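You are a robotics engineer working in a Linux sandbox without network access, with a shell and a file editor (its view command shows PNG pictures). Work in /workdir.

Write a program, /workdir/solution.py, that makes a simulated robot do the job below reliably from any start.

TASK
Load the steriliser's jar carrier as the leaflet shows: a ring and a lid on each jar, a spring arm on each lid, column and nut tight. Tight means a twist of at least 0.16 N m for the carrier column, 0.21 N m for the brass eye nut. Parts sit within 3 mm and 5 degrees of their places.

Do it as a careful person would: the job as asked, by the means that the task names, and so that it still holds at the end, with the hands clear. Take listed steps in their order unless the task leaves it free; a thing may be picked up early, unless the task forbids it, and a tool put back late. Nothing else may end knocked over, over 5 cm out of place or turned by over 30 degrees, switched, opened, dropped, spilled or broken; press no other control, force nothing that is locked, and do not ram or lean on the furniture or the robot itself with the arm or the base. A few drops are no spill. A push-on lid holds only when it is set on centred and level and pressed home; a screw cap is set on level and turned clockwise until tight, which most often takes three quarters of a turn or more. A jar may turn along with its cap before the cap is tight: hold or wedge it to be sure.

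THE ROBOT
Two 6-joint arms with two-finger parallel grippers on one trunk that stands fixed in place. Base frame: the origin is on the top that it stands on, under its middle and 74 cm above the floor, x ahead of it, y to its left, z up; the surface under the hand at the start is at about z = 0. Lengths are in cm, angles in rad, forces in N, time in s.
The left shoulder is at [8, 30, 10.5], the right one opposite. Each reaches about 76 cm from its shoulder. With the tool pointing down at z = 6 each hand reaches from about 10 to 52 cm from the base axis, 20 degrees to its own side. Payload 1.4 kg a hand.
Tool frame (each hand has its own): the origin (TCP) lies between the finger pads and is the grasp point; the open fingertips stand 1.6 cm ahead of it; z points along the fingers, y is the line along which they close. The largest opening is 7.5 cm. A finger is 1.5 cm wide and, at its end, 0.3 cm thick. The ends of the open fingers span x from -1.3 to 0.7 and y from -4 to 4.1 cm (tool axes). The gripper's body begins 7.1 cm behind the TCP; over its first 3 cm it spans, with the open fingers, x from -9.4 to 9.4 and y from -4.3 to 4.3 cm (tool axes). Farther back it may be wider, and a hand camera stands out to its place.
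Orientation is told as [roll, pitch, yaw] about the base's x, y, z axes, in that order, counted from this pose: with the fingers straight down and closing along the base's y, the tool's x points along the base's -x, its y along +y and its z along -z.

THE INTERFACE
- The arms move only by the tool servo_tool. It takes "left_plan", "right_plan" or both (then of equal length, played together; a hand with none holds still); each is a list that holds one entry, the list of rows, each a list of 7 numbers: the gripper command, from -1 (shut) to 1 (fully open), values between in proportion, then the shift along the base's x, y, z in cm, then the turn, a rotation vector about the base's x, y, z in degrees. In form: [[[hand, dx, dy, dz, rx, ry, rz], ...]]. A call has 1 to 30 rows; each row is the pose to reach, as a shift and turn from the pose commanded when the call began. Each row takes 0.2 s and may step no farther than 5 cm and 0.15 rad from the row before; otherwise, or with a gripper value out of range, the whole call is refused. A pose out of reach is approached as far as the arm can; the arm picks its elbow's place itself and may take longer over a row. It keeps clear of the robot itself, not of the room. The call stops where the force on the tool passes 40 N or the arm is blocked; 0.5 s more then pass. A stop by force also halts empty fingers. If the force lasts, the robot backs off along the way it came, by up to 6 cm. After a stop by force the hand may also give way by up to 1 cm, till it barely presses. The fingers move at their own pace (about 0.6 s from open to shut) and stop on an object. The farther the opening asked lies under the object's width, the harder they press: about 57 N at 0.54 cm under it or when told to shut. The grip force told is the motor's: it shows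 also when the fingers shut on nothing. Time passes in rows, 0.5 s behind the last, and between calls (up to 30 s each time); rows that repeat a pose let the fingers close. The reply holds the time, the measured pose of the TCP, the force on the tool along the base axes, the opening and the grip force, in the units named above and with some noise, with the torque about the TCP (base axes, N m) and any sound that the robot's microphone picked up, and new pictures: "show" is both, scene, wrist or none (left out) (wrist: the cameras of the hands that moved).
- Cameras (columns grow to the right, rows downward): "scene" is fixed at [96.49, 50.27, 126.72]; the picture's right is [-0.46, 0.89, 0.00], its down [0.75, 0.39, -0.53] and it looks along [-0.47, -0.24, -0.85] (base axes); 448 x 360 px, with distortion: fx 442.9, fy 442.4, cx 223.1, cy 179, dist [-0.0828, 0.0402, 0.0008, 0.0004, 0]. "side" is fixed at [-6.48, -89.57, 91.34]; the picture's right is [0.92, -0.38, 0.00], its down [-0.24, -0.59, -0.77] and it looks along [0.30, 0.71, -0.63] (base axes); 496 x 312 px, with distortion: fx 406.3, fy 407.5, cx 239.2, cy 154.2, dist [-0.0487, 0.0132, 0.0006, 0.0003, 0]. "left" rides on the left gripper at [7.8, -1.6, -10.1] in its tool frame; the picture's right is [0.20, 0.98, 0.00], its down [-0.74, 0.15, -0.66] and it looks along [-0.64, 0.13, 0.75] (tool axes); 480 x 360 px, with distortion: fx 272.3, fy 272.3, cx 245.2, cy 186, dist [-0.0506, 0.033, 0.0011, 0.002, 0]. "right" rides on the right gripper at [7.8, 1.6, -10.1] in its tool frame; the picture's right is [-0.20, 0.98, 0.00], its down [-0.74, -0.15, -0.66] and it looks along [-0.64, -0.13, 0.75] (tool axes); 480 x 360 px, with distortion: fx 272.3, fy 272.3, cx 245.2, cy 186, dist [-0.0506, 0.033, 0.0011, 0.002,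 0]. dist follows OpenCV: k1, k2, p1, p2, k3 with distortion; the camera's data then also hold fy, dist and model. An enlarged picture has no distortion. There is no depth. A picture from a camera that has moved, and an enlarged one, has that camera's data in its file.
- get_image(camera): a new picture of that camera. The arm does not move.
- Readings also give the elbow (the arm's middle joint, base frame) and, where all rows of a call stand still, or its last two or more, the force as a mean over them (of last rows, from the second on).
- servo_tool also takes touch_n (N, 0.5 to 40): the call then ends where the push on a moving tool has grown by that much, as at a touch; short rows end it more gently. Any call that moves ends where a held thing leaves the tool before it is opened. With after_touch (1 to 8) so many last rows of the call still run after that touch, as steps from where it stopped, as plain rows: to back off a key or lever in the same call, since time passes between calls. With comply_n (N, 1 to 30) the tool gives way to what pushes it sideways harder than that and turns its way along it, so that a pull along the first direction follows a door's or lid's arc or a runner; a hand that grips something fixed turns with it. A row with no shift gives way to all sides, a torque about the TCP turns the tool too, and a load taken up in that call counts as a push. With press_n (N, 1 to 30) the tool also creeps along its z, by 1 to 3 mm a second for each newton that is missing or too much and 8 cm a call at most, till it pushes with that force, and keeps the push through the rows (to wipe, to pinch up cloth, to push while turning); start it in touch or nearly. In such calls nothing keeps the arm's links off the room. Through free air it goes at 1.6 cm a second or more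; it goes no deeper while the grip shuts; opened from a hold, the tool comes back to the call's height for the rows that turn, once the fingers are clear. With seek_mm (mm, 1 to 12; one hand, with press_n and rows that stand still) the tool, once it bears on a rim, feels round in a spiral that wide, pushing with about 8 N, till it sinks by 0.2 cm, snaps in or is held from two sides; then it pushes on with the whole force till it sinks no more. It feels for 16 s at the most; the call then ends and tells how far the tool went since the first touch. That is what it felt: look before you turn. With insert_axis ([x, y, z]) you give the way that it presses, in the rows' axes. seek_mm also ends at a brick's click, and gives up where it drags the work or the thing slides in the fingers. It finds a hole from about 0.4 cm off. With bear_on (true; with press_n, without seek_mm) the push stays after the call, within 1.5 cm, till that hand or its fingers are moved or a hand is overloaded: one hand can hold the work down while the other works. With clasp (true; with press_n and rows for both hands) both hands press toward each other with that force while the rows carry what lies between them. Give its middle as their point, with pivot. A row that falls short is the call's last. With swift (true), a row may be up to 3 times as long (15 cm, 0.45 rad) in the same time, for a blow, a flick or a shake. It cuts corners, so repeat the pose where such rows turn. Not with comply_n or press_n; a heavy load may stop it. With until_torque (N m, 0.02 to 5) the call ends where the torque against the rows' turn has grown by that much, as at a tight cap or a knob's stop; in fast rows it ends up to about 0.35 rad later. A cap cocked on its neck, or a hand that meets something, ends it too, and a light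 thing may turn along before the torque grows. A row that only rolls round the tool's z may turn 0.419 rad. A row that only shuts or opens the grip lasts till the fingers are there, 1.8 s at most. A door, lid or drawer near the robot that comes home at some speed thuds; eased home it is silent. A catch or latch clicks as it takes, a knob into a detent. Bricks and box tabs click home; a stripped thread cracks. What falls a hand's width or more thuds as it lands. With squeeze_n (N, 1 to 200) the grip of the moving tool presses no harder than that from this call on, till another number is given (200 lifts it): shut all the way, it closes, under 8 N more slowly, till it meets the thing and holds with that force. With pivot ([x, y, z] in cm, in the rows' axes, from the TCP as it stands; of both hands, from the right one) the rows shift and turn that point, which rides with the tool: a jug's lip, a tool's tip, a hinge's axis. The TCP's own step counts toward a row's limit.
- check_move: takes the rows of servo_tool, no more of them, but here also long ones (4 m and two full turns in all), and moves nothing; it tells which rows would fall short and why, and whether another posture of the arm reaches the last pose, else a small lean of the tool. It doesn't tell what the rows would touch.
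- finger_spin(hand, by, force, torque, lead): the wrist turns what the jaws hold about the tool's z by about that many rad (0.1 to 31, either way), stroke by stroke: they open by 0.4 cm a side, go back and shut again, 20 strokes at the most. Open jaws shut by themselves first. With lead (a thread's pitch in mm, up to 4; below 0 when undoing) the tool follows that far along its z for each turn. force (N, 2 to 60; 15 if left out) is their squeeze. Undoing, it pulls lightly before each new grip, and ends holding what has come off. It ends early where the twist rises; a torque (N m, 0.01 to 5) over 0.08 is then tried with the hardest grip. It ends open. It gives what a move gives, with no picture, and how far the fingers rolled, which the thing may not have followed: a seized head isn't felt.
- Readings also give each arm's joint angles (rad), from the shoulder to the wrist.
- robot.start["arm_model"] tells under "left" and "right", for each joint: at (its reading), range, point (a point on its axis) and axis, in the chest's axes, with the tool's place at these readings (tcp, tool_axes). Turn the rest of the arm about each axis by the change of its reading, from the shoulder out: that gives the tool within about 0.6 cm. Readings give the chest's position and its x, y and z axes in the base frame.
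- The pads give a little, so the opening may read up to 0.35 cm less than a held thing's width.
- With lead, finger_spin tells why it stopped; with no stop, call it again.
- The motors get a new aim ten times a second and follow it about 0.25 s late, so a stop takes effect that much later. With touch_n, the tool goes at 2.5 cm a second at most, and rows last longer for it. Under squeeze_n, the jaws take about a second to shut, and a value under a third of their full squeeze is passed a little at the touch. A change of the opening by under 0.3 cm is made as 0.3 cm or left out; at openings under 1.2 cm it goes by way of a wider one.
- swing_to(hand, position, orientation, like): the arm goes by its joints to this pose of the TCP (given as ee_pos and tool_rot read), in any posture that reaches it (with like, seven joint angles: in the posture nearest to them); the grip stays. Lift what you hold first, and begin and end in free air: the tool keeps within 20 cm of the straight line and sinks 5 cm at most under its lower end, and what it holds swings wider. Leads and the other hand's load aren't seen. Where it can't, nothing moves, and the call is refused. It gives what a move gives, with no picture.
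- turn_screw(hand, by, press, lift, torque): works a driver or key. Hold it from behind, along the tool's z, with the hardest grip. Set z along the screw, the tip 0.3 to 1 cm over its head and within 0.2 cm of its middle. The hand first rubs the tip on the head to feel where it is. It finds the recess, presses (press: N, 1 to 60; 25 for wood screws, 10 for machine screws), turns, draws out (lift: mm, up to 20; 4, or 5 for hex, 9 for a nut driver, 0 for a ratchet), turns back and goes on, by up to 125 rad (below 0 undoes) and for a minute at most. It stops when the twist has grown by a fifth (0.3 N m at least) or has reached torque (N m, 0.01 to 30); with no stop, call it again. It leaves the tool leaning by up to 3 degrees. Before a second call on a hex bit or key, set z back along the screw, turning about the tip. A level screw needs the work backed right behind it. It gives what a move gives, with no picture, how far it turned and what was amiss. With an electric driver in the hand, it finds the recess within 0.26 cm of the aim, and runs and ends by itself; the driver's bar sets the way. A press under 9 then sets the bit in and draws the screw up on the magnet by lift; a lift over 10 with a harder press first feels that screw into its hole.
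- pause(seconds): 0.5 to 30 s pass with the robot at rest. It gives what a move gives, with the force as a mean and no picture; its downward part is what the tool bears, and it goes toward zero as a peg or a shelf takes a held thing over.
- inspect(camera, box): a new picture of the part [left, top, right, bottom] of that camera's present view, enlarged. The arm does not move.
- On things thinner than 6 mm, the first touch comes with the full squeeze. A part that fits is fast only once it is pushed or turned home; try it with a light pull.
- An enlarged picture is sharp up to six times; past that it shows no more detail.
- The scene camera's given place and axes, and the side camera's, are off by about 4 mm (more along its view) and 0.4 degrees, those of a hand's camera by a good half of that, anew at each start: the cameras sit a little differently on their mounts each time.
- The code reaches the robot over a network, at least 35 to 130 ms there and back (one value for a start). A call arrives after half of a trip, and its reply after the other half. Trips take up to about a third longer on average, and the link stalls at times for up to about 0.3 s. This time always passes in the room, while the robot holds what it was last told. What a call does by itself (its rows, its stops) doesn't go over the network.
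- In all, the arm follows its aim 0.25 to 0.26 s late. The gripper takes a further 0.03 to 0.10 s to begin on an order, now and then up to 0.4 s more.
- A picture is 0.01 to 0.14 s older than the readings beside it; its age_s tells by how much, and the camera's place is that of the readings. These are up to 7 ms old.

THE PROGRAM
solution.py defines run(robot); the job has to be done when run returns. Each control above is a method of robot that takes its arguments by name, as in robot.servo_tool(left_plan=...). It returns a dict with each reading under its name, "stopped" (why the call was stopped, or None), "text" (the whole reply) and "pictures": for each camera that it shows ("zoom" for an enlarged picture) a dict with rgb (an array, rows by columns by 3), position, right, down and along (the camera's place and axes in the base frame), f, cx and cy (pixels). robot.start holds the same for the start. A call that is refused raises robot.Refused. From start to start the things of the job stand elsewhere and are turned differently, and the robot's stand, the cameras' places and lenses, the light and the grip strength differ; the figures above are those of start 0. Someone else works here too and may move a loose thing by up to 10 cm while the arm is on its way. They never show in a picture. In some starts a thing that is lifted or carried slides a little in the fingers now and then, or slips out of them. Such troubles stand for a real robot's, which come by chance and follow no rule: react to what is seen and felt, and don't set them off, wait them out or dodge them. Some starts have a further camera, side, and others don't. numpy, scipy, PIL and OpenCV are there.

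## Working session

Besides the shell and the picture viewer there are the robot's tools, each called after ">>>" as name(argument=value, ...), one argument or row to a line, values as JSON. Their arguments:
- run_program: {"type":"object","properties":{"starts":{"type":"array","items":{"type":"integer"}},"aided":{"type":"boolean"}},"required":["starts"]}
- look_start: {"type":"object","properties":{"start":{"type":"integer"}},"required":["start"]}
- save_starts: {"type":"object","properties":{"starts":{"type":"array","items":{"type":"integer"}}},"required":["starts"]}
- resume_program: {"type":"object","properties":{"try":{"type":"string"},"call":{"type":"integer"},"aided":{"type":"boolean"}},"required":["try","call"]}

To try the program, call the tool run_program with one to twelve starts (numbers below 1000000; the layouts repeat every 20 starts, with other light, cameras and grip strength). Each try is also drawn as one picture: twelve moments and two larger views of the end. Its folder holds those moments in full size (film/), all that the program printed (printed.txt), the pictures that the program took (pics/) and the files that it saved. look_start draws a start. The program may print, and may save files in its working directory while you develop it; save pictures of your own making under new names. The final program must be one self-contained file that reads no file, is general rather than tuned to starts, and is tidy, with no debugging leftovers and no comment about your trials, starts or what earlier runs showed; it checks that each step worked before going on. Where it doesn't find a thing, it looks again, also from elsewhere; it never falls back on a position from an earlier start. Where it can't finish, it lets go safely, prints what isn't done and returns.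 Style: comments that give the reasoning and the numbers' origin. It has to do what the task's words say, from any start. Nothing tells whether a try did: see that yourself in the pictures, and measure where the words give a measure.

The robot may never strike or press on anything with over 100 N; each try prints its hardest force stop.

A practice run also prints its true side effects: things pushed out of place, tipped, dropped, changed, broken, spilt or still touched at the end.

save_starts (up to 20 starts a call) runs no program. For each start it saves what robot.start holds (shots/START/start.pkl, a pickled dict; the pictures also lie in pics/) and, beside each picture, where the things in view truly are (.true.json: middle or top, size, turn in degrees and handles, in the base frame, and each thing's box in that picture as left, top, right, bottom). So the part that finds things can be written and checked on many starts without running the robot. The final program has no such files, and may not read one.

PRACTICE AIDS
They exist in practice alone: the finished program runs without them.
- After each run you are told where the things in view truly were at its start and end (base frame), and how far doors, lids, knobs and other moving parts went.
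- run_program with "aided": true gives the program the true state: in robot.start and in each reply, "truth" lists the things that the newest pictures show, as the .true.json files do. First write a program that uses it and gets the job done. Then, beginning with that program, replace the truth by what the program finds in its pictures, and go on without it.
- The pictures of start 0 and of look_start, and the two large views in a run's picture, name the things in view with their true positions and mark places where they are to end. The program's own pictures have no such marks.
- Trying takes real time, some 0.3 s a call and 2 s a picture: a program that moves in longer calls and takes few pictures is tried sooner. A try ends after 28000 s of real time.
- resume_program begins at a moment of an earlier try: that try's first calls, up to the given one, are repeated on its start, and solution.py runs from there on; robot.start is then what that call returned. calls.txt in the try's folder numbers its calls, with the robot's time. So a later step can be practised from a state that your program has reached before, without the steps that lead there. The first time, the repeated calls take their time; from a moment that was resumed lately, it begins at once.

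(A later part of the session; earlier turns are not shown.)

```bash
cd /workdir; cat src/j_scout.py
```

```text
# ---------------------------------------------------------------- looking

class Scout:
    """Finds out, with the hands' cameras, where the hands and the parts truly are."""

    def __init__(self, robot):
        self.arms = self.left, self.right = Arm(robot, "left"), Arm(robot, "right")
        self.room = Room(self.arms)
        self.plate, self.loaded = None, []
        self.random = np.random.default_rng(0)  # makes a second look or attempt differ from the first
        self.parked = set()

    def go(self, arm, *poses):
        """Go to the first of these poses that there is a way to."""
        self.parked.discard(arm)
        for q in map(arm.posture, poses):
            if q is not None and self.room.travel(arm, q):
                return
        raise Failed(f"the {arm.side} arm finds no way to {poses[0][:3, 3].round()}")

    def park(self, arm):
        if arm not in self.parked:
            self.go(arm, arm.leaning(arm.foot + 24 * heading(np.sign(arm.foot[1]) * 65 * DEG) + 20 * Z, 15 * DEG))
            self.parked.add(arm)

    def make_way(self, arm):
        """Get the other arm out of this one's way."""
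        self.park(self.left if arm is self.right else self.right)
        self.parked.discard(arm)

    # -- calibration

    def spot_plate(self):
        """Look round with the left hand till the plate is found; gives its rough middle."""
        arm = self.left
        for (reach, height), direction in itertools.product(((20, 17), (32, 15)), (-20, 15, -50, 45)):
            outward = heading(direction * DEG)
            self.go(arm, arm.leaning(arm.foot + reach * outward + height * Z, 8 * DEG))
            found = find_plate(arm.look(), arm.tip + 10 * outward, 26)
            if found is not None:
                return flat(found[:3, 3])
        raise Failed("the carrier base was not found")

    def calibration_postures(self, arm, middle, count):
        """Postures that show the plate and differ as much as they can, in an order that makes short ways."""
        found, outward = [], rot(Z * bearing(middle - arm.foot))
        for _ in range(1500):
            lean, side, roll, distance = self.random.uniform([-15, -35, -112, 24], [35, 35, 112, 42])
            tool = outward @ rot(-Y * lean * DEG) @ rot(X * side * DEG) @ rot(Z * roll * DEG) @ DOWN
            sight = tool @ arm.eye[:3, :3] @ unit(np.array([0, -0.25, 1]))  # above the fingertips
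            pose = frame(middle - distance * sight - tool @ arm.eye[:3, 3], tool)
            # The leaflet stands beyond the plate; near the foot the hand would meet its own arm.
            reach = norm(flat(place(pose, HAND[:, :3]) - arm.foot))
            if (sight[2] < -0.6 and 13 < reach.min() and reach.max() < max(42, norm(middle - arm.foot) - 8)
                    and self.room.clearance(arm, [pose], hand_balls(OPENING))[0] > 2):
                q = arm.posture(pose)
                found += [] if q is None else [q]
            if len(found) > 6 * count:
                break
        chosen = found[:1]
        while len(chosen) < min(count, len(found)):
            chosen.append(max(found, key=lambda q: norm(np.array(chosen) - q).min()))
        return sorted(chosen, key=lambda q: q[5])

    def calibrate_arm(self, arm, middle, count, plate=None):
        """Learn an arm's errors, and its camera's white, from the plate. Gives the plate's pose,
        or None if the views don't agree within 1 mm, as when the plate was moved meanwhile."""
        views, greys = [], []
        for q in self.calibration_postures(arm, middle, count):
            if self.room.travel(arm, q):
                view = arm.look(middle + circle(Plate.radius + 1, PLATE_TOP))
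                view.plate = find_plate(view, middle, 15)
                if view.plate is not None:
                    pixels = view.pixels(place(view.plate, np.r_[circle(3, PLATE_TOP), circle(8, PLATE_TOP)]))
                    greys.append(hues(view.sample(view.rgb, pixels))[view.sees(pixels)])
                    views.append(view)
        if len(views) <= count / 2:
            return None
        plate, misfit = calibrate(arm, views, plate)
        arm.grey = np.median(np.concatenate(greys), 0)
        return plate if misfit < 0.1 else None

    def calibrate_arms(self):
        for _ in range(4):
            pose = self.calibrate_arm(self.left, self.spot_plate(), 12)
            self.park(self.left)
            if pose is None:
                continue
            self.make_way(self.right)
            agreed = self.calibrate_arm(self.right, pose[:3, 3], 8, pose) is not None
            self.make_way(self.left)
            # The plate ties the two arms together only if it has stayed where it was.
            if agreed and norm(self.spot_plate() - flat(pose[:3, 3])) < 1:
                self.plate = Plate(pose)
                self.room.parts.append(self.plate)
                return
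        raise Failed("the arms could not be calibrated on the carrier base")

    # -- looking round

    def lookouts(self, arm):
        """Tool poses to look from: above everything on the table, and too near the foot to meet the leaflet."""
        side = np.sign(arm.foot[1])
        tools = np.array([arm.leaning(arm.foot + reach * heading(side * direction * DEG) + Z * height, lean * DEG, roll * DEG)
                          for direction, reach, (height, lean), roll in itertools.product(
                              range(-75, 121, 15), (17, 24, 31, 38), ((15, 0), (19, 15), (23, 30)), (0, 55, -55, 105, -105))])
        tools = tools[arm.leeway(tools) > 0.05]
        tools = tools[norm(flat(place_all(tools, HAND[:, :3]) - arm.foot)).max(1) < 42]
        return tools[self.room.clearance(arm, tools, arm.balls, arm.held) > 2]

    def scan(self, arm, points, most):
        """Views that show each of these points about three times, picked greedily."""
        self.make_way(arm)
        if not arm.held:
            arm.open_to(OPENING)
        tools, chosen, seen = self.lookouts(arm), [], np.zeros(len(points))
        # Beyond 7 pixels a cm a view shows no more of the parts' shapes.
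        worth = np.array([np.minimum(arm.sharpness(tool, points) / 7, 1) * self.random.uniform(0.85, 1) for tool in tools])
        while len(chosen) < min(most, len(tools)):
            gains = np.sum(np.exp(-seen / 1.5) - np.exp(-(seen + worth) / 1.5), 1)
            if gains.max() < 0.01 * len(points):
                break
            chosen.append(arm.posture(tools[gains.argmax()]))
            seen += worth[gains.argmax()]
            worth[gains.argmax()] = 0
        chosen = [q for q in chosen if q is not None]
        while chosen:
            q = chosen.pop(int(np.argmin([norm(q - arm.q) for q in chosen])))
            if self.room.travel(arm, q):
                yield arm.look()

    def nearest_arm(self, point):
        return min(self.arms, key=lambda arm: norm(point - arm.foot))

    def look_down(self, arm, part):
        """Go to a lookout, near by if it can be, that shows a part well."""
        self.make_way(arm)
        tools = self.lookouts(arm)
        rim = part.bulk + circle(part.radius + 1, 0, 8)
        worth = (np.array([arm.sharpness(tool, rim).min() for tool in tools]) * self.random.uniform(0.9, 1, len(tools))
                 - 0.5 * norm(arm.postures(tools) - arm.q))
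        self.go(arm, *tools[np.argsort(-worth)[:3]])

    def confirm(self, part, views):
        """Take an enlarged picture of a part that was made out from afar, and settle how it lies."""
        arm = self.nearest_arm(part.middle)
        self.look_down(arm, part)
        part.pose, score = identify(type(part), part.bulk, views + [arm.look(part.surround)])
        return score > 0.75 * part.sure

    def missing(self, kind):
        return kind.count - sum(isinstance(part, kind) for part in self.room.parts)

    def make_out(self, views, kinds, lifts=(0,)):
        """Enter the missing parts that the views show into the room."""
        found = [part for kind in kinds if self.missing(kind)
                 for part in detect(kind, views, self.room, self.missing(kind), kind.level + np.array(lifts))]
        for part in sorted(found, key=lambda part: -part.middle[1]):
            if self.confirm(part, views) and not self.room.knows(part):
                self.room.parts.append(part)

    def survey(self):
        """Look over the whole table, from new places each time, until every part is found."""
        views = []
        for _ in range(3):
            self.room.unknown = max(self.room.unknown, TALLEST)
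            for arm, (low, high) in ((self.left, (12, 80)), (self.right, (-42, 20))):
                points = np.array(list(itertools.product(range(0, 67, 3), range(low, high, 3), [2.0])))
                views += self.scan(arm, points[np.abs(norm(flat(points - arm.foot)) - 37.5) < 26.5], 10)
            if not self.loaded:
                self.room.ground = map_ground(views, self.plate, np.array([arm.foot for arm in self.arms]))
            self.make_out(views, KINDS)
            if not any(map(self.missing, KINDS)):
                break
        self.room.unknown = 0.0

    def search(self, part):
        """Find a part again that was moved or has slipped: first round its last place, then everywhere."""
        arm = self.left if self.left.held else self.nearest_arm(part.middle)
        around = flat(part.middle) + 2 * Z + np.concatenate([circle(radius, 0, 4 * radius) for radius in (2, 6, 10, 14)])
        if part is self.plate:
            self.room.unknown = max([TALLEST] + [place(each.pose, each.hull)[:, 2].max() for each in self.loaded])
            for view in itertools.chain(*(self.scan(self.left, around, 4) for _ in range(2))):
                if self.move_plate(follow_plate(view, part.pose, 12)):
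                    self.room.unknown = 0.0
                    return
            raise Failed("the carrier base was not found again")
        self.room.parts.remove(part)
        self.room.unknown = TALLEST
        # It may have come down on the jars, if any are in the carrier.
        lifts = (0, Jar.shoulder) if self.loaded and norm(flat(part.middle - self.plate.middle)) < 14 else (0,)
        self.make_out(list(self.scan(arm, around, 5)), [type(part)], lifts)
        if self.missing(type(part)):
            self.survey()
        self.room.unknown = 0.0

    # -- close looks

    def observe(self, arm, part, shift=0.5, tilt=0.1):
        """Fit a part, expected within this shift (cm) and tilt, to an enlarged picture; tells whether it shows."""
        kind, views, middle = type(part), [arm.look(part.surround)], frame(Z * part.height / 2)
        pose, score = fit_edges(kind, part.pose, views, [shift] * 3 + [tilt] * 3)
        # It may lie farther off than one fit reaches; such a fit has to be clearly the better one.
        steps = np.diag([1, 1, 1, 0.25, 0.25, 0.4])
        starts = [nudged(part.pose @ middle, step) @ inverse(middle) for step in np.r_[steps, -steps]]
        other, rival = best_fit(kind, starts, views, [0.7] * 3 + [0.15] * 3)
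        if rival > max(1.2 * score, part.sure):
            pose, score = other, rival
        if score > 0.7 * part.sure:
            part.pose = pose
        return score > 0.7 * part.sure

    def examine(self, arm, part):
        if not self.observe(arm, part):
            raise Lost(part)

    def observe_held(self, arm):
        """See how the part sits in the fingers now, since it may have slid; tells whether it shows."""
        arm.held.pose = arm.pose @ arm.hold
        shows = self.observe(arm, arm.held, 0.2, 0.07)
        arm.hold = inverse(arm.pose) @ arm.held.pose
        return shows

    def observe_plate(self, arm):
        """Follow the plate's pose; tells whether enough of it shows."""
        view = arm.look(self.plate.pose[:3, 3] + circle(Plate.radius + 0.5, PLATE_TOP))
        load = [part for part in self.loaded if isinstance(part, (Jar, Lid))]
        return self.move_plate(follow_plate(view, self.plate.pose, 1.5, load))

    def observe_seat(self, arm, seat):
        """Find a seat by the plate and by the part under it, which has a millimetre of play.

        Where the jars hide the plate, that part alone has to do."""
        play, part = 0.1 if self.observe_plate(arm) else 0.5, seat.under
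        seat.shift = np.zeros(3)
        if part is not None:
            pose, score = fit_edges(type(part), part.pose, [arm.look(part.surround)], [play / 2] * 3 + [0.003] * 3,
                                    (0.1 + play, 0.2, 0.15, 0.1, 0.06))
            if score > part.sure:
                shift = place(pose, part.height * Z) - place(part.pose, part.height * Z)
                seat.shift = unit(shift) * min(norm(shift), play)
                return
        if play > 0.1:
            raise Lost(self.plate)

    def move_plate(self, pose):
        """Take over a new pose of the plate, if there is one, for all that is on it too."""
        if pose is not None:
            change = pose @ inverse(self.plate.pose)
            for part in (self.plate, *self.loaded):
                part.pose = change @ part.pose
        return pose is not None
```

```bash
cd /workdir; cat src/k_job.py src/l_run.py
```

```text
# ---------------------------------------------------------------- the job

# Where to aim next (cm) when a part has come down on the rim; a stud catches within about 1 mm.
FEELERS = [np.zeros(3)] * 2 + [size * heading(angle * DEG) for size, angles in
                               ((0.1, (0, 180, 90, 270)), (0.17, (45, 225, 135, 315))) for angle in angles]
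# The twist (N m) that the joints' friction can feign, with a margin: at rest, where the aims lie
# in the middle of their friction bands, and on the move, where the last joint's 0.15 and the others' add.
FEIGNED_TWIST = 0.14, 0.38


class Job(Scout):
    """Loads the carrier in the leaflet's order. The plate lies out of the right arm's reach,
    so the left hand puts everything on, and the right one brings what is too far for it."""

    def __init__(self, robot):
        super().__init__(robot)
        self.missed = []  # the tool's poses at which the fingers have missed a part

    # -- planning

    def best_goal(self, arm, part, grip, goals, rise):
        """Of the poses that goals(grip) offers for a part, the least awkward one, with its cost."""
        poses, costs = goals(grip)
        costs = costs + self.room.awkwardness(arm, poses @ grip, part, part.width + 1.2, rise)
        return (costs.min(), poses[costs.argmin()]) if len(poses) else (np.inf, None)

    def best_grip(self, arm, part, goals, rise=2.5):
        """The grip with which an arm can best take a part to one of the goals, with its cost."""
        best = np.inf, None
        if not part.grips():
            return best
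        costs, grips = map(np.array, zip(*part.grips()))
        tools = part.pose @ grips
        costs += self.room.awkwardness(arm, tools, part, part.width + part.spare) + self.random.uniform(0, 0.1, len(costs))
        for missed in self.missed:
            costs += 1.5 * (norm(place_all(tools, HAND[:, :3]) - place(missed, HAND[:, :3])).max(1) < 6)
        for i in np.argsort(costs):
            if costs[i] >= best[0] - 0.2:
                break
            cost = costs[i] + self.best_goal(arm, part, grips[i], goals, rise)[0]
            best = (cost, grips[i]) if cost < best[0] else best
        return best

    def spots(self, arm, part, size):
        """Clear, level places for a part that suit both this arm and the left one, with their costs."""
        ground = self.room.ground
        points = ground.points[::3, ::3].reshape(-1, 3)
        points = points + np.outer(ground.height(points), Z)
        gaps = np.min([-ground.at(ground.to_clear, points), np.abs(ground.at(ground.to_mat, points))]
                      + [other.distance(points + 0.5 * Z) - 1.5 for other in self.room.parts if other is not part], 0)
        own, left = (norm(flat(points - each.foot)) for each in (arm, self.left))
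        # The arms work best 25 to 38 cm from their feet, and away from the robot's pole.
        drawbacks = np.array([left - 38, own - 42, 25 - left, 25 - own, 22 - norm(points), size + 4 - gaps])
        # The mats have pegs of their own colour, which the map doesn't show.
        costs = np.maximum(drawbacks, 0).sum(0) / 4 + norm(points - part.middle) / 40 + 1.5 * (points[:, 2] > 0)
        chosen = []
        for i in np.argsort(costs):
            if gaps[i] > size + 1 and left[i] < 46 and all(norm(points[i] - points[j]) > 4 for j in chosen):
                chosen.append(i)
                if len(chosen) == 14:
                    break
        return points[chosen], costs[chosen]

    def standing_goals(self, arm, part):
        points, costs = self.spots(arm, part, part.radius)
        totter = part.totter if part.lies else 0.0
        poses = np.array([frame(point + Z * part.base * np.sin(totter)) @ spin for point in points for spin in spins(24)])

        def goals(grip):
            # Whatever tilt the part makes good by itself keeps the hand that much farther from the table.
            tilt = frame(rotation=rot(unit(cross(grip[:3, 2], -Z)) * totter))
            return poses.reshape(-1, 4, 4) @ tilt, np.repeat(costs, 24)
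        return goals

    def lying_goals(self, arm, part):
        """Ways to lay a part down again so that one of the hands can then stand it up."""
        points, costs = self.spots(arm, part, part.height / 2)
        level = along(part.pose, unit(flat(part.axis)), part.radius * Z - unit(flat(part.axis)) * part.height / 2)
        poses = np.array([frame(point) @ spin @ level for point in points for spin in spins(24)]).reshape(-1, 4, 4)
        grips = [grip for cost, grip in part.grips() if cost == 0 and 0.62 < -grip[2, 2] < 0.73]  # 45 and 50 degrees
        then = np.min([self.room.awkwardness(each, poses @ grip, part, part.width + part.spare)
                       for each in self.arms for grip in grips], 0)
        good = np.isfinite(then)
        return lambda grip: (poses[good], (np.repeat(costs, 24) + 2 * then)[good])

    # -- taking and leaving

    def take(self, arm, part, grip):
        """Take a part with this grip, unless a look from near by calls for another."""
        self.make_way(arm)
        arm.open_to(part.width + part.spare)
        planned = part.pose
        # A fit may spin a part about its axis, which is nothing to the fingers.
        tool = lambda back: drawn_back(along(planned, part.axis, part.pose[:3, 3]) @ grip, back)
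        self.go(arm, *(tool(back) for back in (6, 4.5, 3)))
        self.examine(arm, part)
        if (between(part.axis, planned[:3, 2]) > 20 * DEG
                or np.isinf(self.room.awkwardness(arm, tool(0)[None], part, part.width + part.spare, slack=0.15)[0])):
            return
        arm.line(tool(2), step=1)
        arm.settle(tool(2), within=0.2, tries=2)
        self.observe(arm, part, 0.2, 0.04)
        arm.line(tool(0.7), step=0.5)
        sink = 0.0
        for _ in range(4):
            # Friction holds a stretched arm up by some millimetres; aiming lower then presses with a few newtons at most.
            arm.edge_to(shifted(tool(0), -sink * Z), free=False)
            off = arm.tip - tool(0)[:3, 3]
            if norm(off) < 0.13:
                break
            sink = np.clip(sink + 0.7 * (off[2] - 0.1), 0, 0.6)
        arm.open_to(0, 3, squeeze_n=part.squeeze)
        if abs(arm.width - part.width) > min(0.6, 0.45 * part.width):
            self.missed.append(tool(0))
            self.withdraw(arm, part.width + part.spare)
            raise Lost(part)
        # Closing has drawn the part into the middle between the fingers.
        hold = inverse(arm.pose) @ part.pose
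        arm.held, arm.hold = part, shifted(hold, Y * (inverse(grip)[1, 3] - hold[1, 3]))
        arm.line(shifted(arm.pose, 2.3 * Z), step=0.6)
        self.observe_held(arm)

    def withdraw(self, arm, width):
        """Open, and leave along the fingers; where that is too high for the arm, partly to the side."""
        arm.follow([arm.q], free=False)
        arm.open_to(width, 3)
        for back, aside in ((4, 0), (3, 0), (2, 3), (2, -3), (1, 3), (1, -3)):
            lifted = drawn_back(arm.pose, back, 0.5)
            path = arm.straight([lifted, lifted @ frame(-aside * X)], 0.8)
            if path is not None:
                arm.follow(path, free=False)
                return

    def release(self, arm):
        part = arm.let_go()
        self.withdraw(arm, part.width + min(part.spare - 0.5, 1.4))
        return part

    def set_down(self, arm, goals):
        part = arm.held
        cost, goal = self.best_goal(arm, part, inverse(arm.hold), goals, 2.5)
        if not np.isfinite(cost):
            raise Failed(f"there is no place to set the {part.name} down")
        tool = lambda height: shifted(goal, Z * height) @ inverse(arm.hold)
        self.go(arm, tool(2.4), tool(1.5))
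        self.observe_held(arm)
        arm.line(tool(0.7), step=0.5)
        arm.edge_to(tool(0.3), twist=2.0, free=False)
        arm.line(tool(-0.1), step=0.15, free=False, push=(0, 1))
        part.pose = arm.pose @ arm.hold
        if part.middle[2] - type(part)(goal).middle[2] > 0.45:
            self.room.parts.append(Holder(part))
            arm.line(tool(2.4), step=0.5, free=False)
            raise Failed(f"something lies where the {part.name} was to be set down")
        self.release(arm)
        if not part.lies:
            part.pose = along(part.pose, Z, flat(goal[:3, 3]) + Z * self.room.ground.height(goal[:3, 3]))
        self.examine(arm, part)

    def bring(self, part):
        """Stand a part where the left hand can take it well, or lay it so that it can be stood up."""
        for make_goals in (self.standing_goals, self.lying_goals)[:1 + part.lies]:
            options = [(arm, make_goals(arm, part)) for arm in self.arms]
            (cost, grip), arm, goals = min(((self.best_grip(arm, part, goals), arm, goals) for arm, goals in options),
                                           key=lambda option: option[0][0])
            if np.isfinite(cost):
                self.take(arm, part, grip)
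                if arm.held:
                    self.set_down(arm, goals)
                return True
        return False

    # -- putting on

    def line_up(self, arm, seat):
        """Hold the part just over its seat and look at both, until neither turns out to be elsewhere."""
        height = 1.4 if seat.kind is Ring else seat.rim + 1.2
        aside = frame(-1.6 * X * isinstance(seat.under, Stud))  # straight over the stud, the part would hide it
        near = lambda grip, poses: (poses, norm(poses[:, :3, 0] - (arm.pose @ arm.hold)[:3, 0])
                                    * (norm(flat(arm.tip - seat.pose[:3, 3])) < 4))
        for _ in range(4):
            cost, goal = self.best_goal(arm, arm.held, inverse(arm.hold), lambda grip: near(grip, seat.poses(grip)), height)
            if not np.isfinite(cost):
                return False
            tool, before = shifted(goal, Z * height) @ inverse(arm.hold) @ aside, (seat.pose, arm.hold)
            if norm(tool[:3, 3] - arm.tip) > 1 or norm(rotvec(tool @ inverse(arm.pose))) > 0.15:
                self.go(arm, shifted(tool, 0.6 * Z), tool)
            arm.line(tool, step=0.4)
            self.observe_seat(arm, seat)
            if self.observe_held(arm) and all(norm(a[:3, 3] - b[:3, 3]) < 0.6 and between(a[:3, 2], b[:3, 2]) < 0.1
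                                              for a, b in zip(before, (seat.pose, arm.hold))):
                return True
        return False

    def lower(self, arm, seat):
        """Lower the held part into its seat. It creeps, since the joints stick and slip by a millimetre or two."""
        part = arm.held
        for feeler in FEELERS:
            if not self.line_up(arm, seat):
                return False
            home, foot = seat.home(arm.pose @ arm.hold), arm.hold[:3, 3]
            tool = lambda height: shifted(home, feeler + Z * height) @ inverse(arm.hold)
            height = lambda: place(arm.pose, foot)[2] - home[2, 3]
            for above in (1.0, 0.7, 0.4, 0.2, 0.05)[not isinstance(seat.under, Stud):]:
                arm.edge_to(tool(seat.rim + above), foot, part.twist, free=above > 0.3)
            arm.edge_to(tool(seat.rim - 0.5), foot, part.twist, free=False, push=(0, 1))
            if height() < seat.rim - 0.15:
                arm.line(shifted(arm.pose, Z * (part.thread - 0.05 - height())), step=0.25, free=False, push=(0, 1.5))
                if height() < part.thread + min(0.35, seat.rim / 2):
                    return True
            arm.line(shifted(arm.pose, Z * (seat.rim + 1.2 - height())), step=0.4, free=False)
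        return False

    def hook(self, arm, seat):
        """Dip the ring's free side round the neck and draw it against it, which centres it for its short fall."""
        if not self.line_up(arm, seat):
            return False
        grip = inverse(arm.hold)
        pinch = unit(flat(place(grip, 1.1 * Z)))
        direction = bearing((arm.pose @ arm.hold)[:3, :3] @ pinch)
        for gap, above in ((0.3, 1.1), (0.3, 0.7), (0.2, 0.4), (0.1, 0.25), (-0.05, 0.2), (-0.2, 0.2)):
            arm.edge_to(seat.hooked(grip, direction, gap, above) @ grip, place(arm.hold, -Ring.hole * pinch), 1.5,
                        free=gap > 0.15)
        return True

    def nudge(self, seat, ring):
        """Push a ring that hangs askew on the neck from its low side until the finger meets the jar.

        The ring then touches the neck there, so its high side is free to drop."""
        arm = self.left
        self.make_way(arm)
        low = unit(flat(seat.off(ring) + Ring.radius * ring.axis))
        # The fingers stand as round a lid, but reach half a centimetre below the shoulder.
        beside = Lid(frame(seat.pose[:3, 3] - 0.7 * Z + flat(seat.off(ring)) / 2))
        ways = list(itertools.product((90, -90), (0, 12, -12, 24, -24), (0, 15, -15, 30, -30)))
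        tools = np.array([beside.pose @ beside.grip(bearing(low) + (side + turn) * DEG, lean * DEG) for side, turn, lean in ways])
        costs = self.room.awkwardness(arm, tools, ring, OPENING) + np.abs(ways) @ [0, 0.05, 0.02]
        if np.isinf(costs.min()):
            raise Failed("the hand cannot get at a ring that hangs askew")
        tool = tools[costs.argmin()]
        arm.open_to(OPENING)
        self.go(arm, *(drawn_back(tool, back) for back in (4, 2.5)))
        arm.line(tool, step=0.6, free=False)
        tool = shifted(tool, -flat(seat.off(ring)) / 2)
        arm.line(tool, step=0.3, free=False)
        arm.open_to(Jar.width + 1.2, 2)
        inward = -tool[:3, 1] * np.sign(tool[:3, 1] @ low)
        for way in (0.4, 0.65, 0.8, 0):
            arm.edge_to(shifted(tool, way * inward), free=False)
        self.withdraw(arm, OPENING)
        ring.pose = seat.home(ring.pose)
        self.check(seat, ring)

    # -- screwing

    def stroke(self, arm, seat):
        """Tool poses, 10 degrees apart, along the longest clockwise turn that the hand can make round a part."""
        part, runs = seat.part, []
        for lean in (0, 10, 20):
            tools = shifted(seat.pose, Z * part.thread / 2) @ spins(36)[::-1] @ part.grip(0, lean * DEG)
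            # The wrist's last joint cannot turn right round, so the circle is cut where it is farthest out.
            tools = np.roll(tools, -np.abs(arm.postures(tools)[:, 5]).argmax(), 0)
            good = (arm.leeway(tools) > 0.15) & (self.room.clearance(arm, tools, hand_balls(part.width + 1.6), part) > 0)
            runs += [tools[list(run)] for ok, run in itertools.groupby(range(36), lambda i: good[i]) if ok]
            run = max(runs, key=len, default=[])
            if len(run) >= 8:
                return run[max(len(run) - 18, 0) // 2:][:18]
        raise Failed(f"the hand has no room to turn the {part.name}")

    def screw(self, seat):
        """Turn the part that sits on its thread clockwise, stroke by stroke, until it is tight."""
        arm, part, seated = self.left, seat.part, False
        self.make_way(arm)
        arm.open_to(part.width + 1.6)
        self.go(arm, *(drawn_back(self.stroke(arm, seat)[0], back) for back in (4.5, 3, 2)))
        for _ in range(20):
            before = self.plate.pose
            self.observe_plate(arm)
            seated = seated or self.turned_along(before)
            tools = self.stroke(arm, seat)
            arm.line(tools[0], step=0.7)
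            arm.settle(tools[0], within=0.08)
            # At 15 N the fingers slip at about 0.27 N m, which spares the thread on the way down.
            arm.open_to(0, 3, squeeze_n=50 if seated else 15)
            if abs(arm.width - part.width) > 0.55:
                self.withdraw(arm, part.width + 1.6)
                self.search(self.plate)
                self.loaded.remove(part)
                seat.part = None
                raise Lost(part)
            if seated and self.tighten(arm, part):
                self.withdraw(arm, part.width + 1.6)
                return
            seated = seated or self.run_down(arm, tools)
            arm.follow([arm.q], free=False)
            arm.open_to(part.width + 1.6, 2)
            arm.line(*tools[norm(tools[:, :3, 0] - arm.pose[:3, 0]).argmin()::-1], step=2.6)
        raise Failed(f"the {part.name} did not come tight")

    def turned_along(self, before):
        return rotvec(self.plate.pose @ inverse(before))[2] < -3 * DEG

    @staticmethod
    def run_down(arm, tools):
        """One stroke; tells whether the part has met its seat. Running freely it takes under 0.1 N m.

        The light plate tends to turn along from then on, so the hand bears down and goes 20 degrees at a time."""
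        push = 4
        for i in range(1, len(tools), 2):
            arm.line(*tools[i:i + 2], step=2.0, free=False, push=(push * (i > 1), push))
            if arm.torque[2] > 0.16:
                return True
        return False

    def tighten(self, arm, part):
        """Turn on in steps of 8 degrees; tells whether the twist has surely passed what is asked.

        The column comes to a hard stop, which shows as a sudden twist. The nut bends the spring and so
        tightens gradually, which shows in the readings at rest. The hand bears down meanwhile:
        the plate then turns along only at some 0.6 N m, which is tight as well."""
        push, start, stops, firm = 15, self.plate.pose, 0, 0
        for _ in range(8):
            arm.follow([arm.q] * 3, free=False, push=(0, push))
            goal = turned(arm.pose, rot(-Z * 8 * DEG), self.plate.middle)
            limit = part.tight + FEIGNED_TWIST[1] - arm.torque[2]
            arm.line(goal, step=0.25, free=False, push=(push, push), until_torque=float(max(limit, 0.2)))
            stops += "torque" in str(arm.reply["stopped"])
            firm += arm.torque[2] > part.tight + FEIGNED_TWIST[0]
            self.observe_plate(arm)
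            if stops == 2 or stops + firm >= 3 or self.turned_along(start):
                return True
        return False

    # -- the steps

    def loose(self, kind):
        """The parts of a kind that are not on yet, the nearest first."""
        parts = [part for part in self.room.parts if isinstance(part, kind) and part not in self.loaded]
        return sorted(parts, key=lambda part: norm(flat(part.middle - self.left.foot)))

    def check(self, seat, part):
        """Look whether a part sits in its seat; if so, it goes with the plate from now on."""
        self.observe_plate(self.left)
        self.examine(self.left, part)
        if seat.holds(part):
            part.pose = seat.home(part.pose)
            seat.part = part
            self.loaded.append(part)

    def pick(self, seat):
        """Take a part for a seat with the left hand, or else bring one to where that can be done."""
        arm = self.left
        if self.room.unknown or not self.loose(seat.kind):
            self.survey()
        # One that has come down on the carrier is in the way of the others, most of all on this very seat.
        parts = sorted(self.loose(seat.kind), key=lambda part: norm(flat(part.middle - self.plate.middle)) > Plate.radius)
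        parts = [part for part in parts if norm(flat(seat.off(part))) < 4] or parts
        for part in parts:
            if seat.holds(part):
                self.look_down(arm, part)
                return self.check(seat, part)
            if seat.kind is Ring and norm(flat(seat.off(part))) < 1.1:
                return self.nudge(seat, part)
            if not part.lies:
                cost, grip = self.best_grip(arm, part, lambda grip: (seat.poses(grip), 0.0), seat.rim + 1.2)
                if cost < 5:
                    return self.take(arm, part, grip)
        # If none can be got at, a neighbour has to make room.
        neighbours = sorted((other for other in self.loose(KINDS) if other not in parts
                             and any(part.distance(other.middle) < other.radius + 6 for part in parts)),
                            key=lambda other: parts[0].distance(other.middle) - other.radius)
        if not any(self.bring(part) for part in parts + neighbours):
            raise Failed(f"no hand can get a {seat.kind.name} to its place")

    def put(self, seat):
        arm = self.left
        if (self.hook if seat.kind is Ring else self.lower)(arm, seat):
            part = self.release(arm)
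            part.pose = seat.home(part.pose)
            self.check(seat, part)
        else:
            self.set_down(arm, self.standing_goals(arm, arm.held))

    def fill(self, seat):
        """Go on from whatever state a mishap leaves, until the seat has its part."""
        failures, mishap = 0, None
        for _ in range(30):
            try:
                if mishap is not None:
                    print(mishap)
                    self.search(mishap.part) if isinstance(mishap, Lost) else self.empty_hands()
                    mishap = None
                if seat.part is not None:
                    if seat.part.thread:
                        self.screw(seat)
                    return seat.part
                (self.put if isinstance(self.left.held, seat.kind) else self.pick)(seat)
            except Failed as failure:
                mishap, failures = failure, failures + (not isinstance(failure, Lost))
                if failures > 5:
                    raise
        raise Failed(f"the {seat.kind.name} could not be put on")

    def empty_hands(self):
        for arm in self.arms:
            if arm.held:
                self.set_down(arm, self.standing_goals(arm, arm.held))

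    def load(self):
        """The heights are the parts' own, stacked: plate, jar's shoulder, ring, lid, spring's hub."""
        plate = self.plate
        shoulder = PLATE_TOP + Jar.shoulder
        lid_top = shoulder + Ring.height + Lid.height
        stud_top = PLATE_TOP + Column.height
        self.room.parts += [Holder(part) for part in self.loose((Ring, Spring))]
        self.fill(Seat(plate, Column, PLATE_TOP * Z, Plate.height - PLATE_TOP))
        # The far cups come first: the hand leans in from the arm's side.
        cups = sorted(Plate.cups, key=lambda cup: -norm(flat(place(plate.pose, cup) - self.left.foot)))
        tops = [self.fill(Seat(plate, Jar, cup, Plate.height - PLATE_TOP)) for cup in cups]
        for kind, height in ((Ring, shoulder), (Lid, shoulder + Ring.height)):
            tops = [self.fill(Seat(plate, kind, flat(cup) + Z * height, PLATE_TOP + Jar.height - height, top))
                    for cup, top in zip(cups, tops)]
        stud = Stud(plate.pose @ frame((stud_top - Stud.height) * Z))
        self.loaded.append(stud)
        seats = [Seat(plate, kind, Z * height, stud_top - height, stud)
                 for kind, height in ((Spring, lid_top), (Nut, lid_top + Spring.height))]
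        spring, _ = map(self.fill, seats)
        # The nut may have dragged the spring round with it.
        self.look_down(self.left, spring)
        self.observe_plate(self.left)
        if not (self.observe(self.left, spring) and seats[0].holds(spring)):
            raise Failed("the spring's arms are not seen on the lids")


def run(robot):
    job = Job(robot)
    try:
        job.calibrate_arms()
        job.survey()
        job.load()
        print("The carrier is loaded.")
    except (Failed, robot.Refused) as failure:
        print(f"Not done: {failure}. On the carrier so far: {[part.name for part in job.loaded]}")
    for step in (job.empty_hands, *(lambda arm=arm: job.park(arm) for arm in job.arms)):
        try:
            step()
        except (Failed, robot.Refused) as failure:
            print(f"Not tidied up: {failure}")
```

```bash
cd /workdir; cat dev/mk.sh dev/hook.py dev/trace.py dev/lg.sh dev/vw.py dev/sub.py dev/ld.py dev/st.py; ls dev runs | head -150
```

```text
#!/bin/bash
# usage: mk.sh [extra files]  : src/*.py + hook + extras
cd /workdir; cat src/*.py dev/hook.py "$@" > solution.py; python3 -c "import ast;ast.parse(open('solution.py').read())"


# ======================= dev only
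import pickle, time, os, re
np.set_printoptions(precision=2, suppress=True, linewidth=220)
VIEWS=[0]; TRUTH=[None]; TAG=['']
_look=Arm.look
class _R:
    def __init__(s,robot): s.__dict__['r']=robot; s.__dict__['n']=0
    def __getattr__(s,k):
        f=getattr(s.r,k)
        if k in('start','Refused'): return f
        def g(**kw):
            r=f(**kw); s.__dict__['n']+=1
            if r.get('truth') is not None: TRUTH[0]=r['truth']
            if r.get('stopped'): log('   [%s stopped: %s]'%(k,r['stopped']))
            if k=='servo_tool' and re.search('short|reach|itself|clear|ound|thud|crack|click',r['text']): log('   [call %d text: %s]'%(s.n,' '.join(l for l in r['text'].split('\n') if not re.match('(left_|right_|clock|chest|truth)',l))[:400]))
            return r
        return g
def _look2(self,*a,**k):
    v=_look(self,*a,**k); VIEWS[0]+=1
    d={k:x for k,x in v.__dict__.items() if k in('focal','centre','pose','size','q','on_tool','tool','grey')}
    d.update(png=cv2.imencode('.png',v.rgb)[1],free=cv2.imencode('.png',v.free)[1],side=self.side,width=self.width,truth=TRUTH[0],tag=TAG[0],call=getattr(self.robot,'n',0),errors=self.errors,tool=self.pose,mount=self.mount,told=self.told)
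    pickle.dump(d,open('views_%03d.pkl'%VIEWS[0],'wb')); v.n=VIEWS[0]
    return v
Arm.look=_look2
def things(name,r=None): return [t for t in (r or TRUTH[0]) if name in t['name']]
def show(a,tag=''):
    T=a.pose; print(tag,'#%d'%a.robot.n,'t',a.reply.get('clock'),'tip',T[:3,3],'z',T[:3,2],'F',a.force,'T',a.torque,'w',a.width,'gf',a.reply[a.side+'_finger_force'])
def snap(robot,name,P,w=14,cam='scene'):
    v=View(robot.start['pictures'][cam]); u=v.pixels(np.array(P,float)); s=w*v.focal[0]/norm(v.pose[:3,3]-P)
    s=max(s,v.size[0]/6); sz=np.array([s,s*v.size[1]/v.size[0]]); c=np.clip(u-sz/2,0,v.size-sz)
    r=robot.inspect(camera=cam,box=[int(x) for x in (*c,*(c+sz))]); cv2.imwrite(name+'.png',r['pictures']['zoom']['rgb'][:,:,::-1]); return r
def jgo(a,q,**k):
    n=int(np.abs(q-a.q).max()/0.1)+1
    return a.follow([a.q+(q-a.q)*(i+1)/n for i in range(n)],**k)

KNAMES={'base':Plate,'cherry':Jar,'jar ring':Ring,'jar lid':Lid,'spring':Spring,'column':Column,'nut':Nut}
def true_frame(job,T):
    """base frame -> calibrated frame, through the plate"""
    b=things('base',T)[0]; P=frame([*b['centre'][:2],0],rot(Z*b['yaw']*DEG))
    return same_way(job.plate.pose,P)@inverse(P)

def save(job,tag=''):
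    arms=(job.left,job.right); r=job.robot; keep=[(a.robot,a.reply) for a in arms]
    job.robot=None
    for a in arms: a.robot=None; a.reply={k:v for k,v in a.reply.items() if k!='pictures'}
    import io
    class P(pickle.Pickler):
        def persistent_id(s,o): return o.__name__ if isinstance(o,type) and globals().get(o.__name__) is o and o.__module__==Job.__module__ else None
    f=open('state_%04d.pkl'%r.n,'wb'); P(f).dump((job,r.start,r.n,TRUTH[0])); f.close()
    job.robot=r
    for a,(x,y) in zip(arms,keep): a.robot,a.reply=x,y
def load(robot,path):
    class U(pickle.Unpickler):
        def persistent_load(s,n): return globals()[n]
    job,start,n,TRUTH[0]=U(open(path,'rb')).load()
    robot.__dict__['start']=start; robot.__dict__['n']=n; job.robot=job.left.robot=job.right.robot=robot
    return job

LOGF=open('log.txt','a',buffering=1); JOB=[None]
def log(*a):
    r=JOB[0].robot if JOB[0] else None
    print('#%d v%d'%(r.n if r else 0,VIEWS[0]),*a,file=LOGF)
def traced(cls,name,before=None,after=None):
    f=getattr(cls,name)
    def g(s,*a,**k):
        x=before(s,*a,**k) if before else None
        try: r=f(s,*a,**k)
        except Failed as e:
            if not getattr(e,'logged',0): log('!!',name,type(e).__name__,e); e.logged=1
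            raise
        if after: after(s,x,r,*a,**k)
        return r
    setattr(cls,name,g)
def near_truth(job,part):
    if not TRUTH[0] or not hasattr(job,'W'): return ''
    c=[t for t in TRUTH[0] if [k for n,k in KNAMES.items() if n in t['name']][0] is type(part)]
    if not c: return ''
    t=min(c,key=lambda t:norm(place(job.W,np.array(t['centre']))-part.middle))
    return 'err %s true tilt %s'%(part.middle-place(job.W,np.array(t['centre'])),t.get('tilt'))
SC=[0]; _fe=fit_edges
def tilt(p): return between(p.axis,Z)/DEG
def obs_after(s,x,r,arm,part,*a):
    sc=agreement(type(part),part.pose,[LAST[0]])
    log('   see',part.name,'held' if part is arm.held else '',r,'%.2f'%sc,'moved',part.middle-x[0],'%.1fdeg'%(between(part.axis,x[1])/DEG),'tilt %.1f'%tilt(part),near_truth(s,part))
LAST=[None]; _l3=Arm.look
def _look3(s,*a,**k): LAST[0]=_l3(s,*a,**k); return LAST[0]
Arm.look=_look3
traced(Scout,'observe',lambda s,arm,part,*a:(part.middle,part.axis),obs_after)
traced(Scout,'observe_seat',None,lambda s,x,r,a,seat:seat.under and log('   under',seat.shift,'%.2f'%agreement(type(seat.under),shifted(seat.under.pose,seat.shift),[LAST[0]]),near_truth(s,type(seat.under)(shifted(seat.under.pose,seat.shift))) if type(seat.under) is not Stud else ''))
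GOAL=[None]
def open_after(s,x,r,width,*a,**k):
    if width==0: log('    shut w',s.width,'gf',s.reply[s.side+'_finger_force'],'miss',s.tip-GOAL[0][:3,3] if GOAL[0] is not None else '','F',x,s.force,'dt %.1f'%(s.reply['clock']-T0[0]))
T0=[0]
def open_before(s,*a,**k): T0[0]=s.reply['clock']; return s.force
traced(Arm,'open_to',open_before,open_after)
traced(Job,'nudge',lambda s,seat,p:log(' NUDGE',seat.off(p),p.axis))
traced(Scout,'observe_plate',lambda s,a:s.plate.pose,lambda s,x,r,a:log('   plate',r,s.plate.pose[:3,3]-x[:3,3],'%.1fdeg'%(rotvec(s.plate.pose@inverse(x))[2]/DEG),'%.2f'%agreement(Plate,s.plate.pose,[LAST[0]])))
traced(Scout,'confirm',lambda s,p,v:p.middle,lambda s,x,r,p,v:log('  confirm',p.name,r,'%.2f'%agreement(type(p),p.pose,[LAST[0]]),p.middle,'moved %.1f'%norm(p.middle-x),'tilt %.1f'%tilt(p),near_truth(s,p)))
traced(Scout,'calibrate_arm',None,lambda s,x,r,a,*k:log('calibrated',a.side,r is not None and r[:3,3]))
traced(Scout,'search',lambda s,p:log('SEARCH',p.name,p.middle))
traced(Scout,'survey',lambda s:log('SURVEY'))
traced(Job,'take',lambda s,a,p,g:log(' take',a.side,p.name,p.middle,'lean %.0f'%(between(-g[:3,2],Z)/DEG),'tool z',(p.pose@g)[:3,2]),lambda s,x,r,a,p,g:log('  took',a.held is not None,'w',a.width,a.held and a.hold[:3,3]-inverse(g)[:3,3]))
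traced(Job,'set_down',lambda s,a,g:log(' set down',a.held.name))
traced(Job,'line_up',None,lambda s,x,r,a,seat:r or log('  line_up FAILED'))
for n in('lower','hook'): traced(Job,n,lambda s,a,seat:log(' put',seat.kind.name),lambda s,x,r,a,seat:log('  lowered',r,place(a.pose,a.hold[:3,3])-seat.pose[:3,3],a.force))
_holds=Seat.holds
HL=[0]
def holds(s,p): HL[0]=(s.off(p),rotvec(p.pose@inverse(s.home(p.pose)))/DEG); return _holds(s,p)
Seat.holds=holds
def chk(s,x,r,seat,p): log(' check',p.name,seat.part is p,'off',*HL[0])
traced(Job,'check',None,chk)
TZ=[]
_rd=Job.run_down
def rd(arm,tools):
    TZ.clear(); r=_rd(arm,tools); log('  stroke',len(tools),r,np.array(TZ),[(t['yaw'],t['centre'][2]) for t in TRUTH[0] or [] if re.search('base|column|nut|spring',t['name'])]); return r
Job.run_down=staticmethod(rd)
traced(Job,'tighten',lambda *a:TZ.clear(),lambda s,x,r,a,p:log('  tighten',r,np.array(TZ),a.force,[(t['yaw'],t['centre'][2]) for t in TRUTH[0] or [] if re.search('base|column|nut|spring',t['name'])]))
traced(Arm,'line',None,lambda s,x,r,*a,**k:TZ.append(s.torque[2]))
def edge_after(s,x,r,goal,point=np.zeros(3),*a,**k):
    GOAL[0]=goal; log('      edge',((place(s.pose,point)-place(goal,point))*10).round(1),'z %.2f'%place(s.pose,point)[2],s.force)
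traced(Arm,'edge_to',None,edge_after)
_fill=Job.fill
def fill(s,seat):
    s.step=getattr(s,'step',0)+1; s.filled=getattr(s,'filled',[])
    if s.step<=len(s.filled): return s.filled[s.step-1]
    if s.step>LAST_STEP[0]: raise Failed('dev stop')
    save(s); log('FILL',s.step,seat.kind.name,'t=%s'%s.left.reply.get('clock')); r=_fill(s,seat); s.filled.append(r); return r
Job.fill=fill; LAST_STEP=[99]
def make(robot):
    job=JOB[0]=_Job(robot); job.robot=robot; return job
_Job=Job
def cal_after(s,x,r):
    if TRUTH[0] and things('base'): s.W=true_frame(s,TRUTH[0])
traced(Scout,'calibrate_arms',None,cal_after)
_run=run; _init=Scout.__init__
def init(s,robot): _init(s,robot); s.robot=robot; JOB[0]=s
Scout.__init__=init
def final(robot):
    r=robot.get_image(camera='scene')
    if JOB[0].plate is not None: snap(robot,'end',JOB[0].plate.middle+4*Z,26)
def run(robot):
    robot=_R(robot); TRUTH[0]=robot.start.get('truth'); _run(robot); final(robot)
def resume(robot,path):
    job=JOB[0]=load(robot,path); job.step=0; return job
# lg.sh run from-pattern n [edge]
f=$(ls -d /workdir/runs/$1*|tail -1)/log.txt
if [ -n "$4" ]; then cat $f; else grep -v "      edge" $f; fi | sed -n "/$2/,\$p" | head -${3:-40} | sed 's/  */ /g; s/\[ /[/g; s/ \]/]/g; s/true tilt/tt/; s/0\.\([0-9]\)/.\1/g' | cut -c1-190
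exec(open('/workdir/dev/ld.py').read())
# vw.py cols scale run:n,n,n ...
ims=[];L=[]
for a in sys.argv[3:]:
    run,ns=a.split(':')
    for n in ns.split(','): ims.append(bgr(lv(run,int(n)))); L.append(run[-2:]+':'+n)
cv2.imwrite('/workdir/v/a.png',mont(ims,int(sys.argv[1]),float(sys.argv[2]),L))
def sub(f,a,b,n=1):
    f='/workdir/src/'+[x for x in __import__('os').listdir('/workdir/src') if x.startswith(f)][0]
    s=open(f).read(); assert s.count(a)>=1,(f,a); open(f,'w').write(s.replace(a,b) if n==0 else s.replace(a,b,n))
def between(f,a,b,new):
    f='/workdir/src/'+[x for x in __import__('os').listdir('/workdir/src') if x.startswith(f)][0]
    s=open(f).read(); i=s.index(a); j=s.index(b,i) if b else len(s); open(f,'w').write(s[:i]+new+s[j:])
import glob,pickle,os,sys
sys.path.insert(0,'/workdir/dev')
for _f in sorted(glob.glob('/workdir/src/*.py')): exec(compile(open(_f).read(),_f,'exec'))
np.set_printoptions(precision=2, suppress=True, linewidth=220)
from mont import mont
def lv(run,n=None):
    f=run if n is None else '%s/views_%03d.pkl'%(rn(run),n)
    d=pickle.load(open(f,'rb')); v=View.__new__(View); v.__dict__.update(d)
    v.rgb=cv2.imdecode(d['png'],1); v.free=cv2.imdecode(d['free'],0); v.n=int(f[-7:-4]); v.file=f; return v
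def rn(run):
    return run if '/' in run else sorted(glob.glob('/workdir/runs/%s*'%run))[-1]
def lvs(run): return [lv(f) for f in sorted(glob.glob(rn(run)+'/views_*.pkl'))]
class Fake:
    def __init__(s,i): s.start=pickle.load(open('/workdir/shots/%d/start.pkl'%(i%20),'rb'))
def bgr(v,mask=True):
    im=v.rgb[:,:,::-1].copy()
    if mask: cv2.drawContours(im,cv2.findContours(v.free,cv2.RETR_LIST,cv2.CHAIN_APPROX_NONE)[0],-1,(255,0,255),1)
    return im
def things(name,tr): return [t for t in tr if name in t['name']]
_lv=lv
def lv(*a):
    v=_lv(*a); v.slopes={}; return v
KNAMES={'base':Plate,'cherry':Jar,'jar ring':Ring,'jar lid':Lid,'spring':Spring,'column':Column,'nut':Nut}
def kind_of(name): return [k for n,k in KNAMES.items() if n in name][0]
def draw(v,kind,pose,S=2,enh=False,crop=True,col=(0,255,255)):
    im=bgr(v,0)
    if enh:
        f=im.astype(np.float32); b=cv2.GaussianBlur(f,(0,0),15); im=np.clip(128+(cv2.GaussianBlur(f,(0,0),.7)-b)*3+(b-128)*.6,0,255).astype(np.uint8)
    u=v.pixels(place(pose,kind(pose).hull)); c=(u.min(0)+u.max(0))/2; w=(u.max(0)-u.min(0)).max()*1.15
    N=int(240*S); s=N/w; M=np.array([[s,0,N/2-s*c[0]],[0,s,N/2-s*c[1]]])
    im=cv2.warpAffine(im,M,(N,N),flags=cv2.INTER_CUBIC)
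    sh=np.r_[kind.outline,kind.details]
    for p in showing(sh,pose,v)[2]: cv2.circle(im,tuple((16*(M@np.r_[p,1])).round().astype(int)),int(10*S),col,-1,cv2.LINE_AA,4)
    return im
def groups(run):
    W=pickle.load(open(rn(run)+'/W.pkl','rb')); vs=[v for v in lvs(run) if v.tag not in('cal','survey')]; out=[]
    for t in W['T']:
        c=place(W['W'],np.array(t['centre'])); g=[v for v in vs if v.tag==t['name']]
        g=[v for v in g if min((x for x in W['T'] if x['name']==t['name']),key=lambda x:norm(v.pixels(place(W['W'],np.array(x['centre'])))-v.size/2)) is t]
        if g: out.append((kind_of(t['name']),t,c,g))
    return out
class Dummy: pass
def state(run,k=-1):
    f=sorted(glob.glob(rn(run)+'/state_*.pkl'))[k]
    class U(pickle.Unpickler):
        def persistent_load(s,n): return globals().get(n,Dummy)
    job,start,n,T=U(open(f,'rb')).load(); job.start=start
    tr={}
    T=truth(int(rn(run).split('start')[-1])) if 0 else T
    return job,T
def true_frame(job,T):
    b=things('base',T)[0]; P=frame([*b['centre'][:2],0],rot(Z*b['yaw']*DEG))
    return same_way(job.plate.pose,P)@inverse(P)
dev:
a10.py
a11.py
a2.py
a3.py
a4.py
a5.py
a6.py
a7.py
a8.py
a9.py
b1.py
b2.py
b3.py
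b4.py
b5.py
b6.py
b7.py
b8.py
c1.py
c10.py
c2.py
c3.py
c4.py
c5.py
c6.py
c7.py
c8.py
c9.py
cal7.pkl
cam.py
dims.py
dims2.py
dots.py
e1.py
e10.py
e11.py
e12.py
e13.py
e14.py
e15.py
e16.py
e17.py
e18.py
e19.py
e2.py
e20.py
e21.py
e22.py
e23.py
e3.py
e4.py
e5.py
e6.py
e7.py
e8.py
e9.py
fake.py
fit_Column.pkl
fit_Jar.pkl
fit_Lid.pkl
fit_Nut.pkl
fit_Ring.pkl
fit_Spring.pkl
fk.sh
hook.py
jl.py
jlog.py
kin.py
lay.py
ld.py
lg.sh
m1.py
m2.py
m3.py
m4.py
mk.sh
mont.py
q1.py
q2.py
q3.py
q4.py
q5.py
recal.py
res.py
st.py
sub.py
trace.py
vw.py
x1.py
x2.py
xlib.py

runs:
002_start18
003_start0
004_start2
004_start5
005_start5
006_start5
007_start13
007_start4
007_start5
007_start7
008_start12
008_start5
009_start16
009_start22
009_start29
009_start5
010_start5
011_start5
012_start5
013_start5
014_start5
015_start5
016_start5
017_start5
018_start5
019_start5
020_start5
021_start5
022_start5
023_start5
024_start5
025_start5
026_start5
027_start5
028_start5
029_start5
030_start20
030_start21
030_start23
030_start26
031_start22
031_start24
031_start25
031_start27
031_start28
031_start29
031_start30
031_start31
032_start21
032_start25
032_start28
032_start29
033_start28
034_start32
034_start33
034_start34
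```

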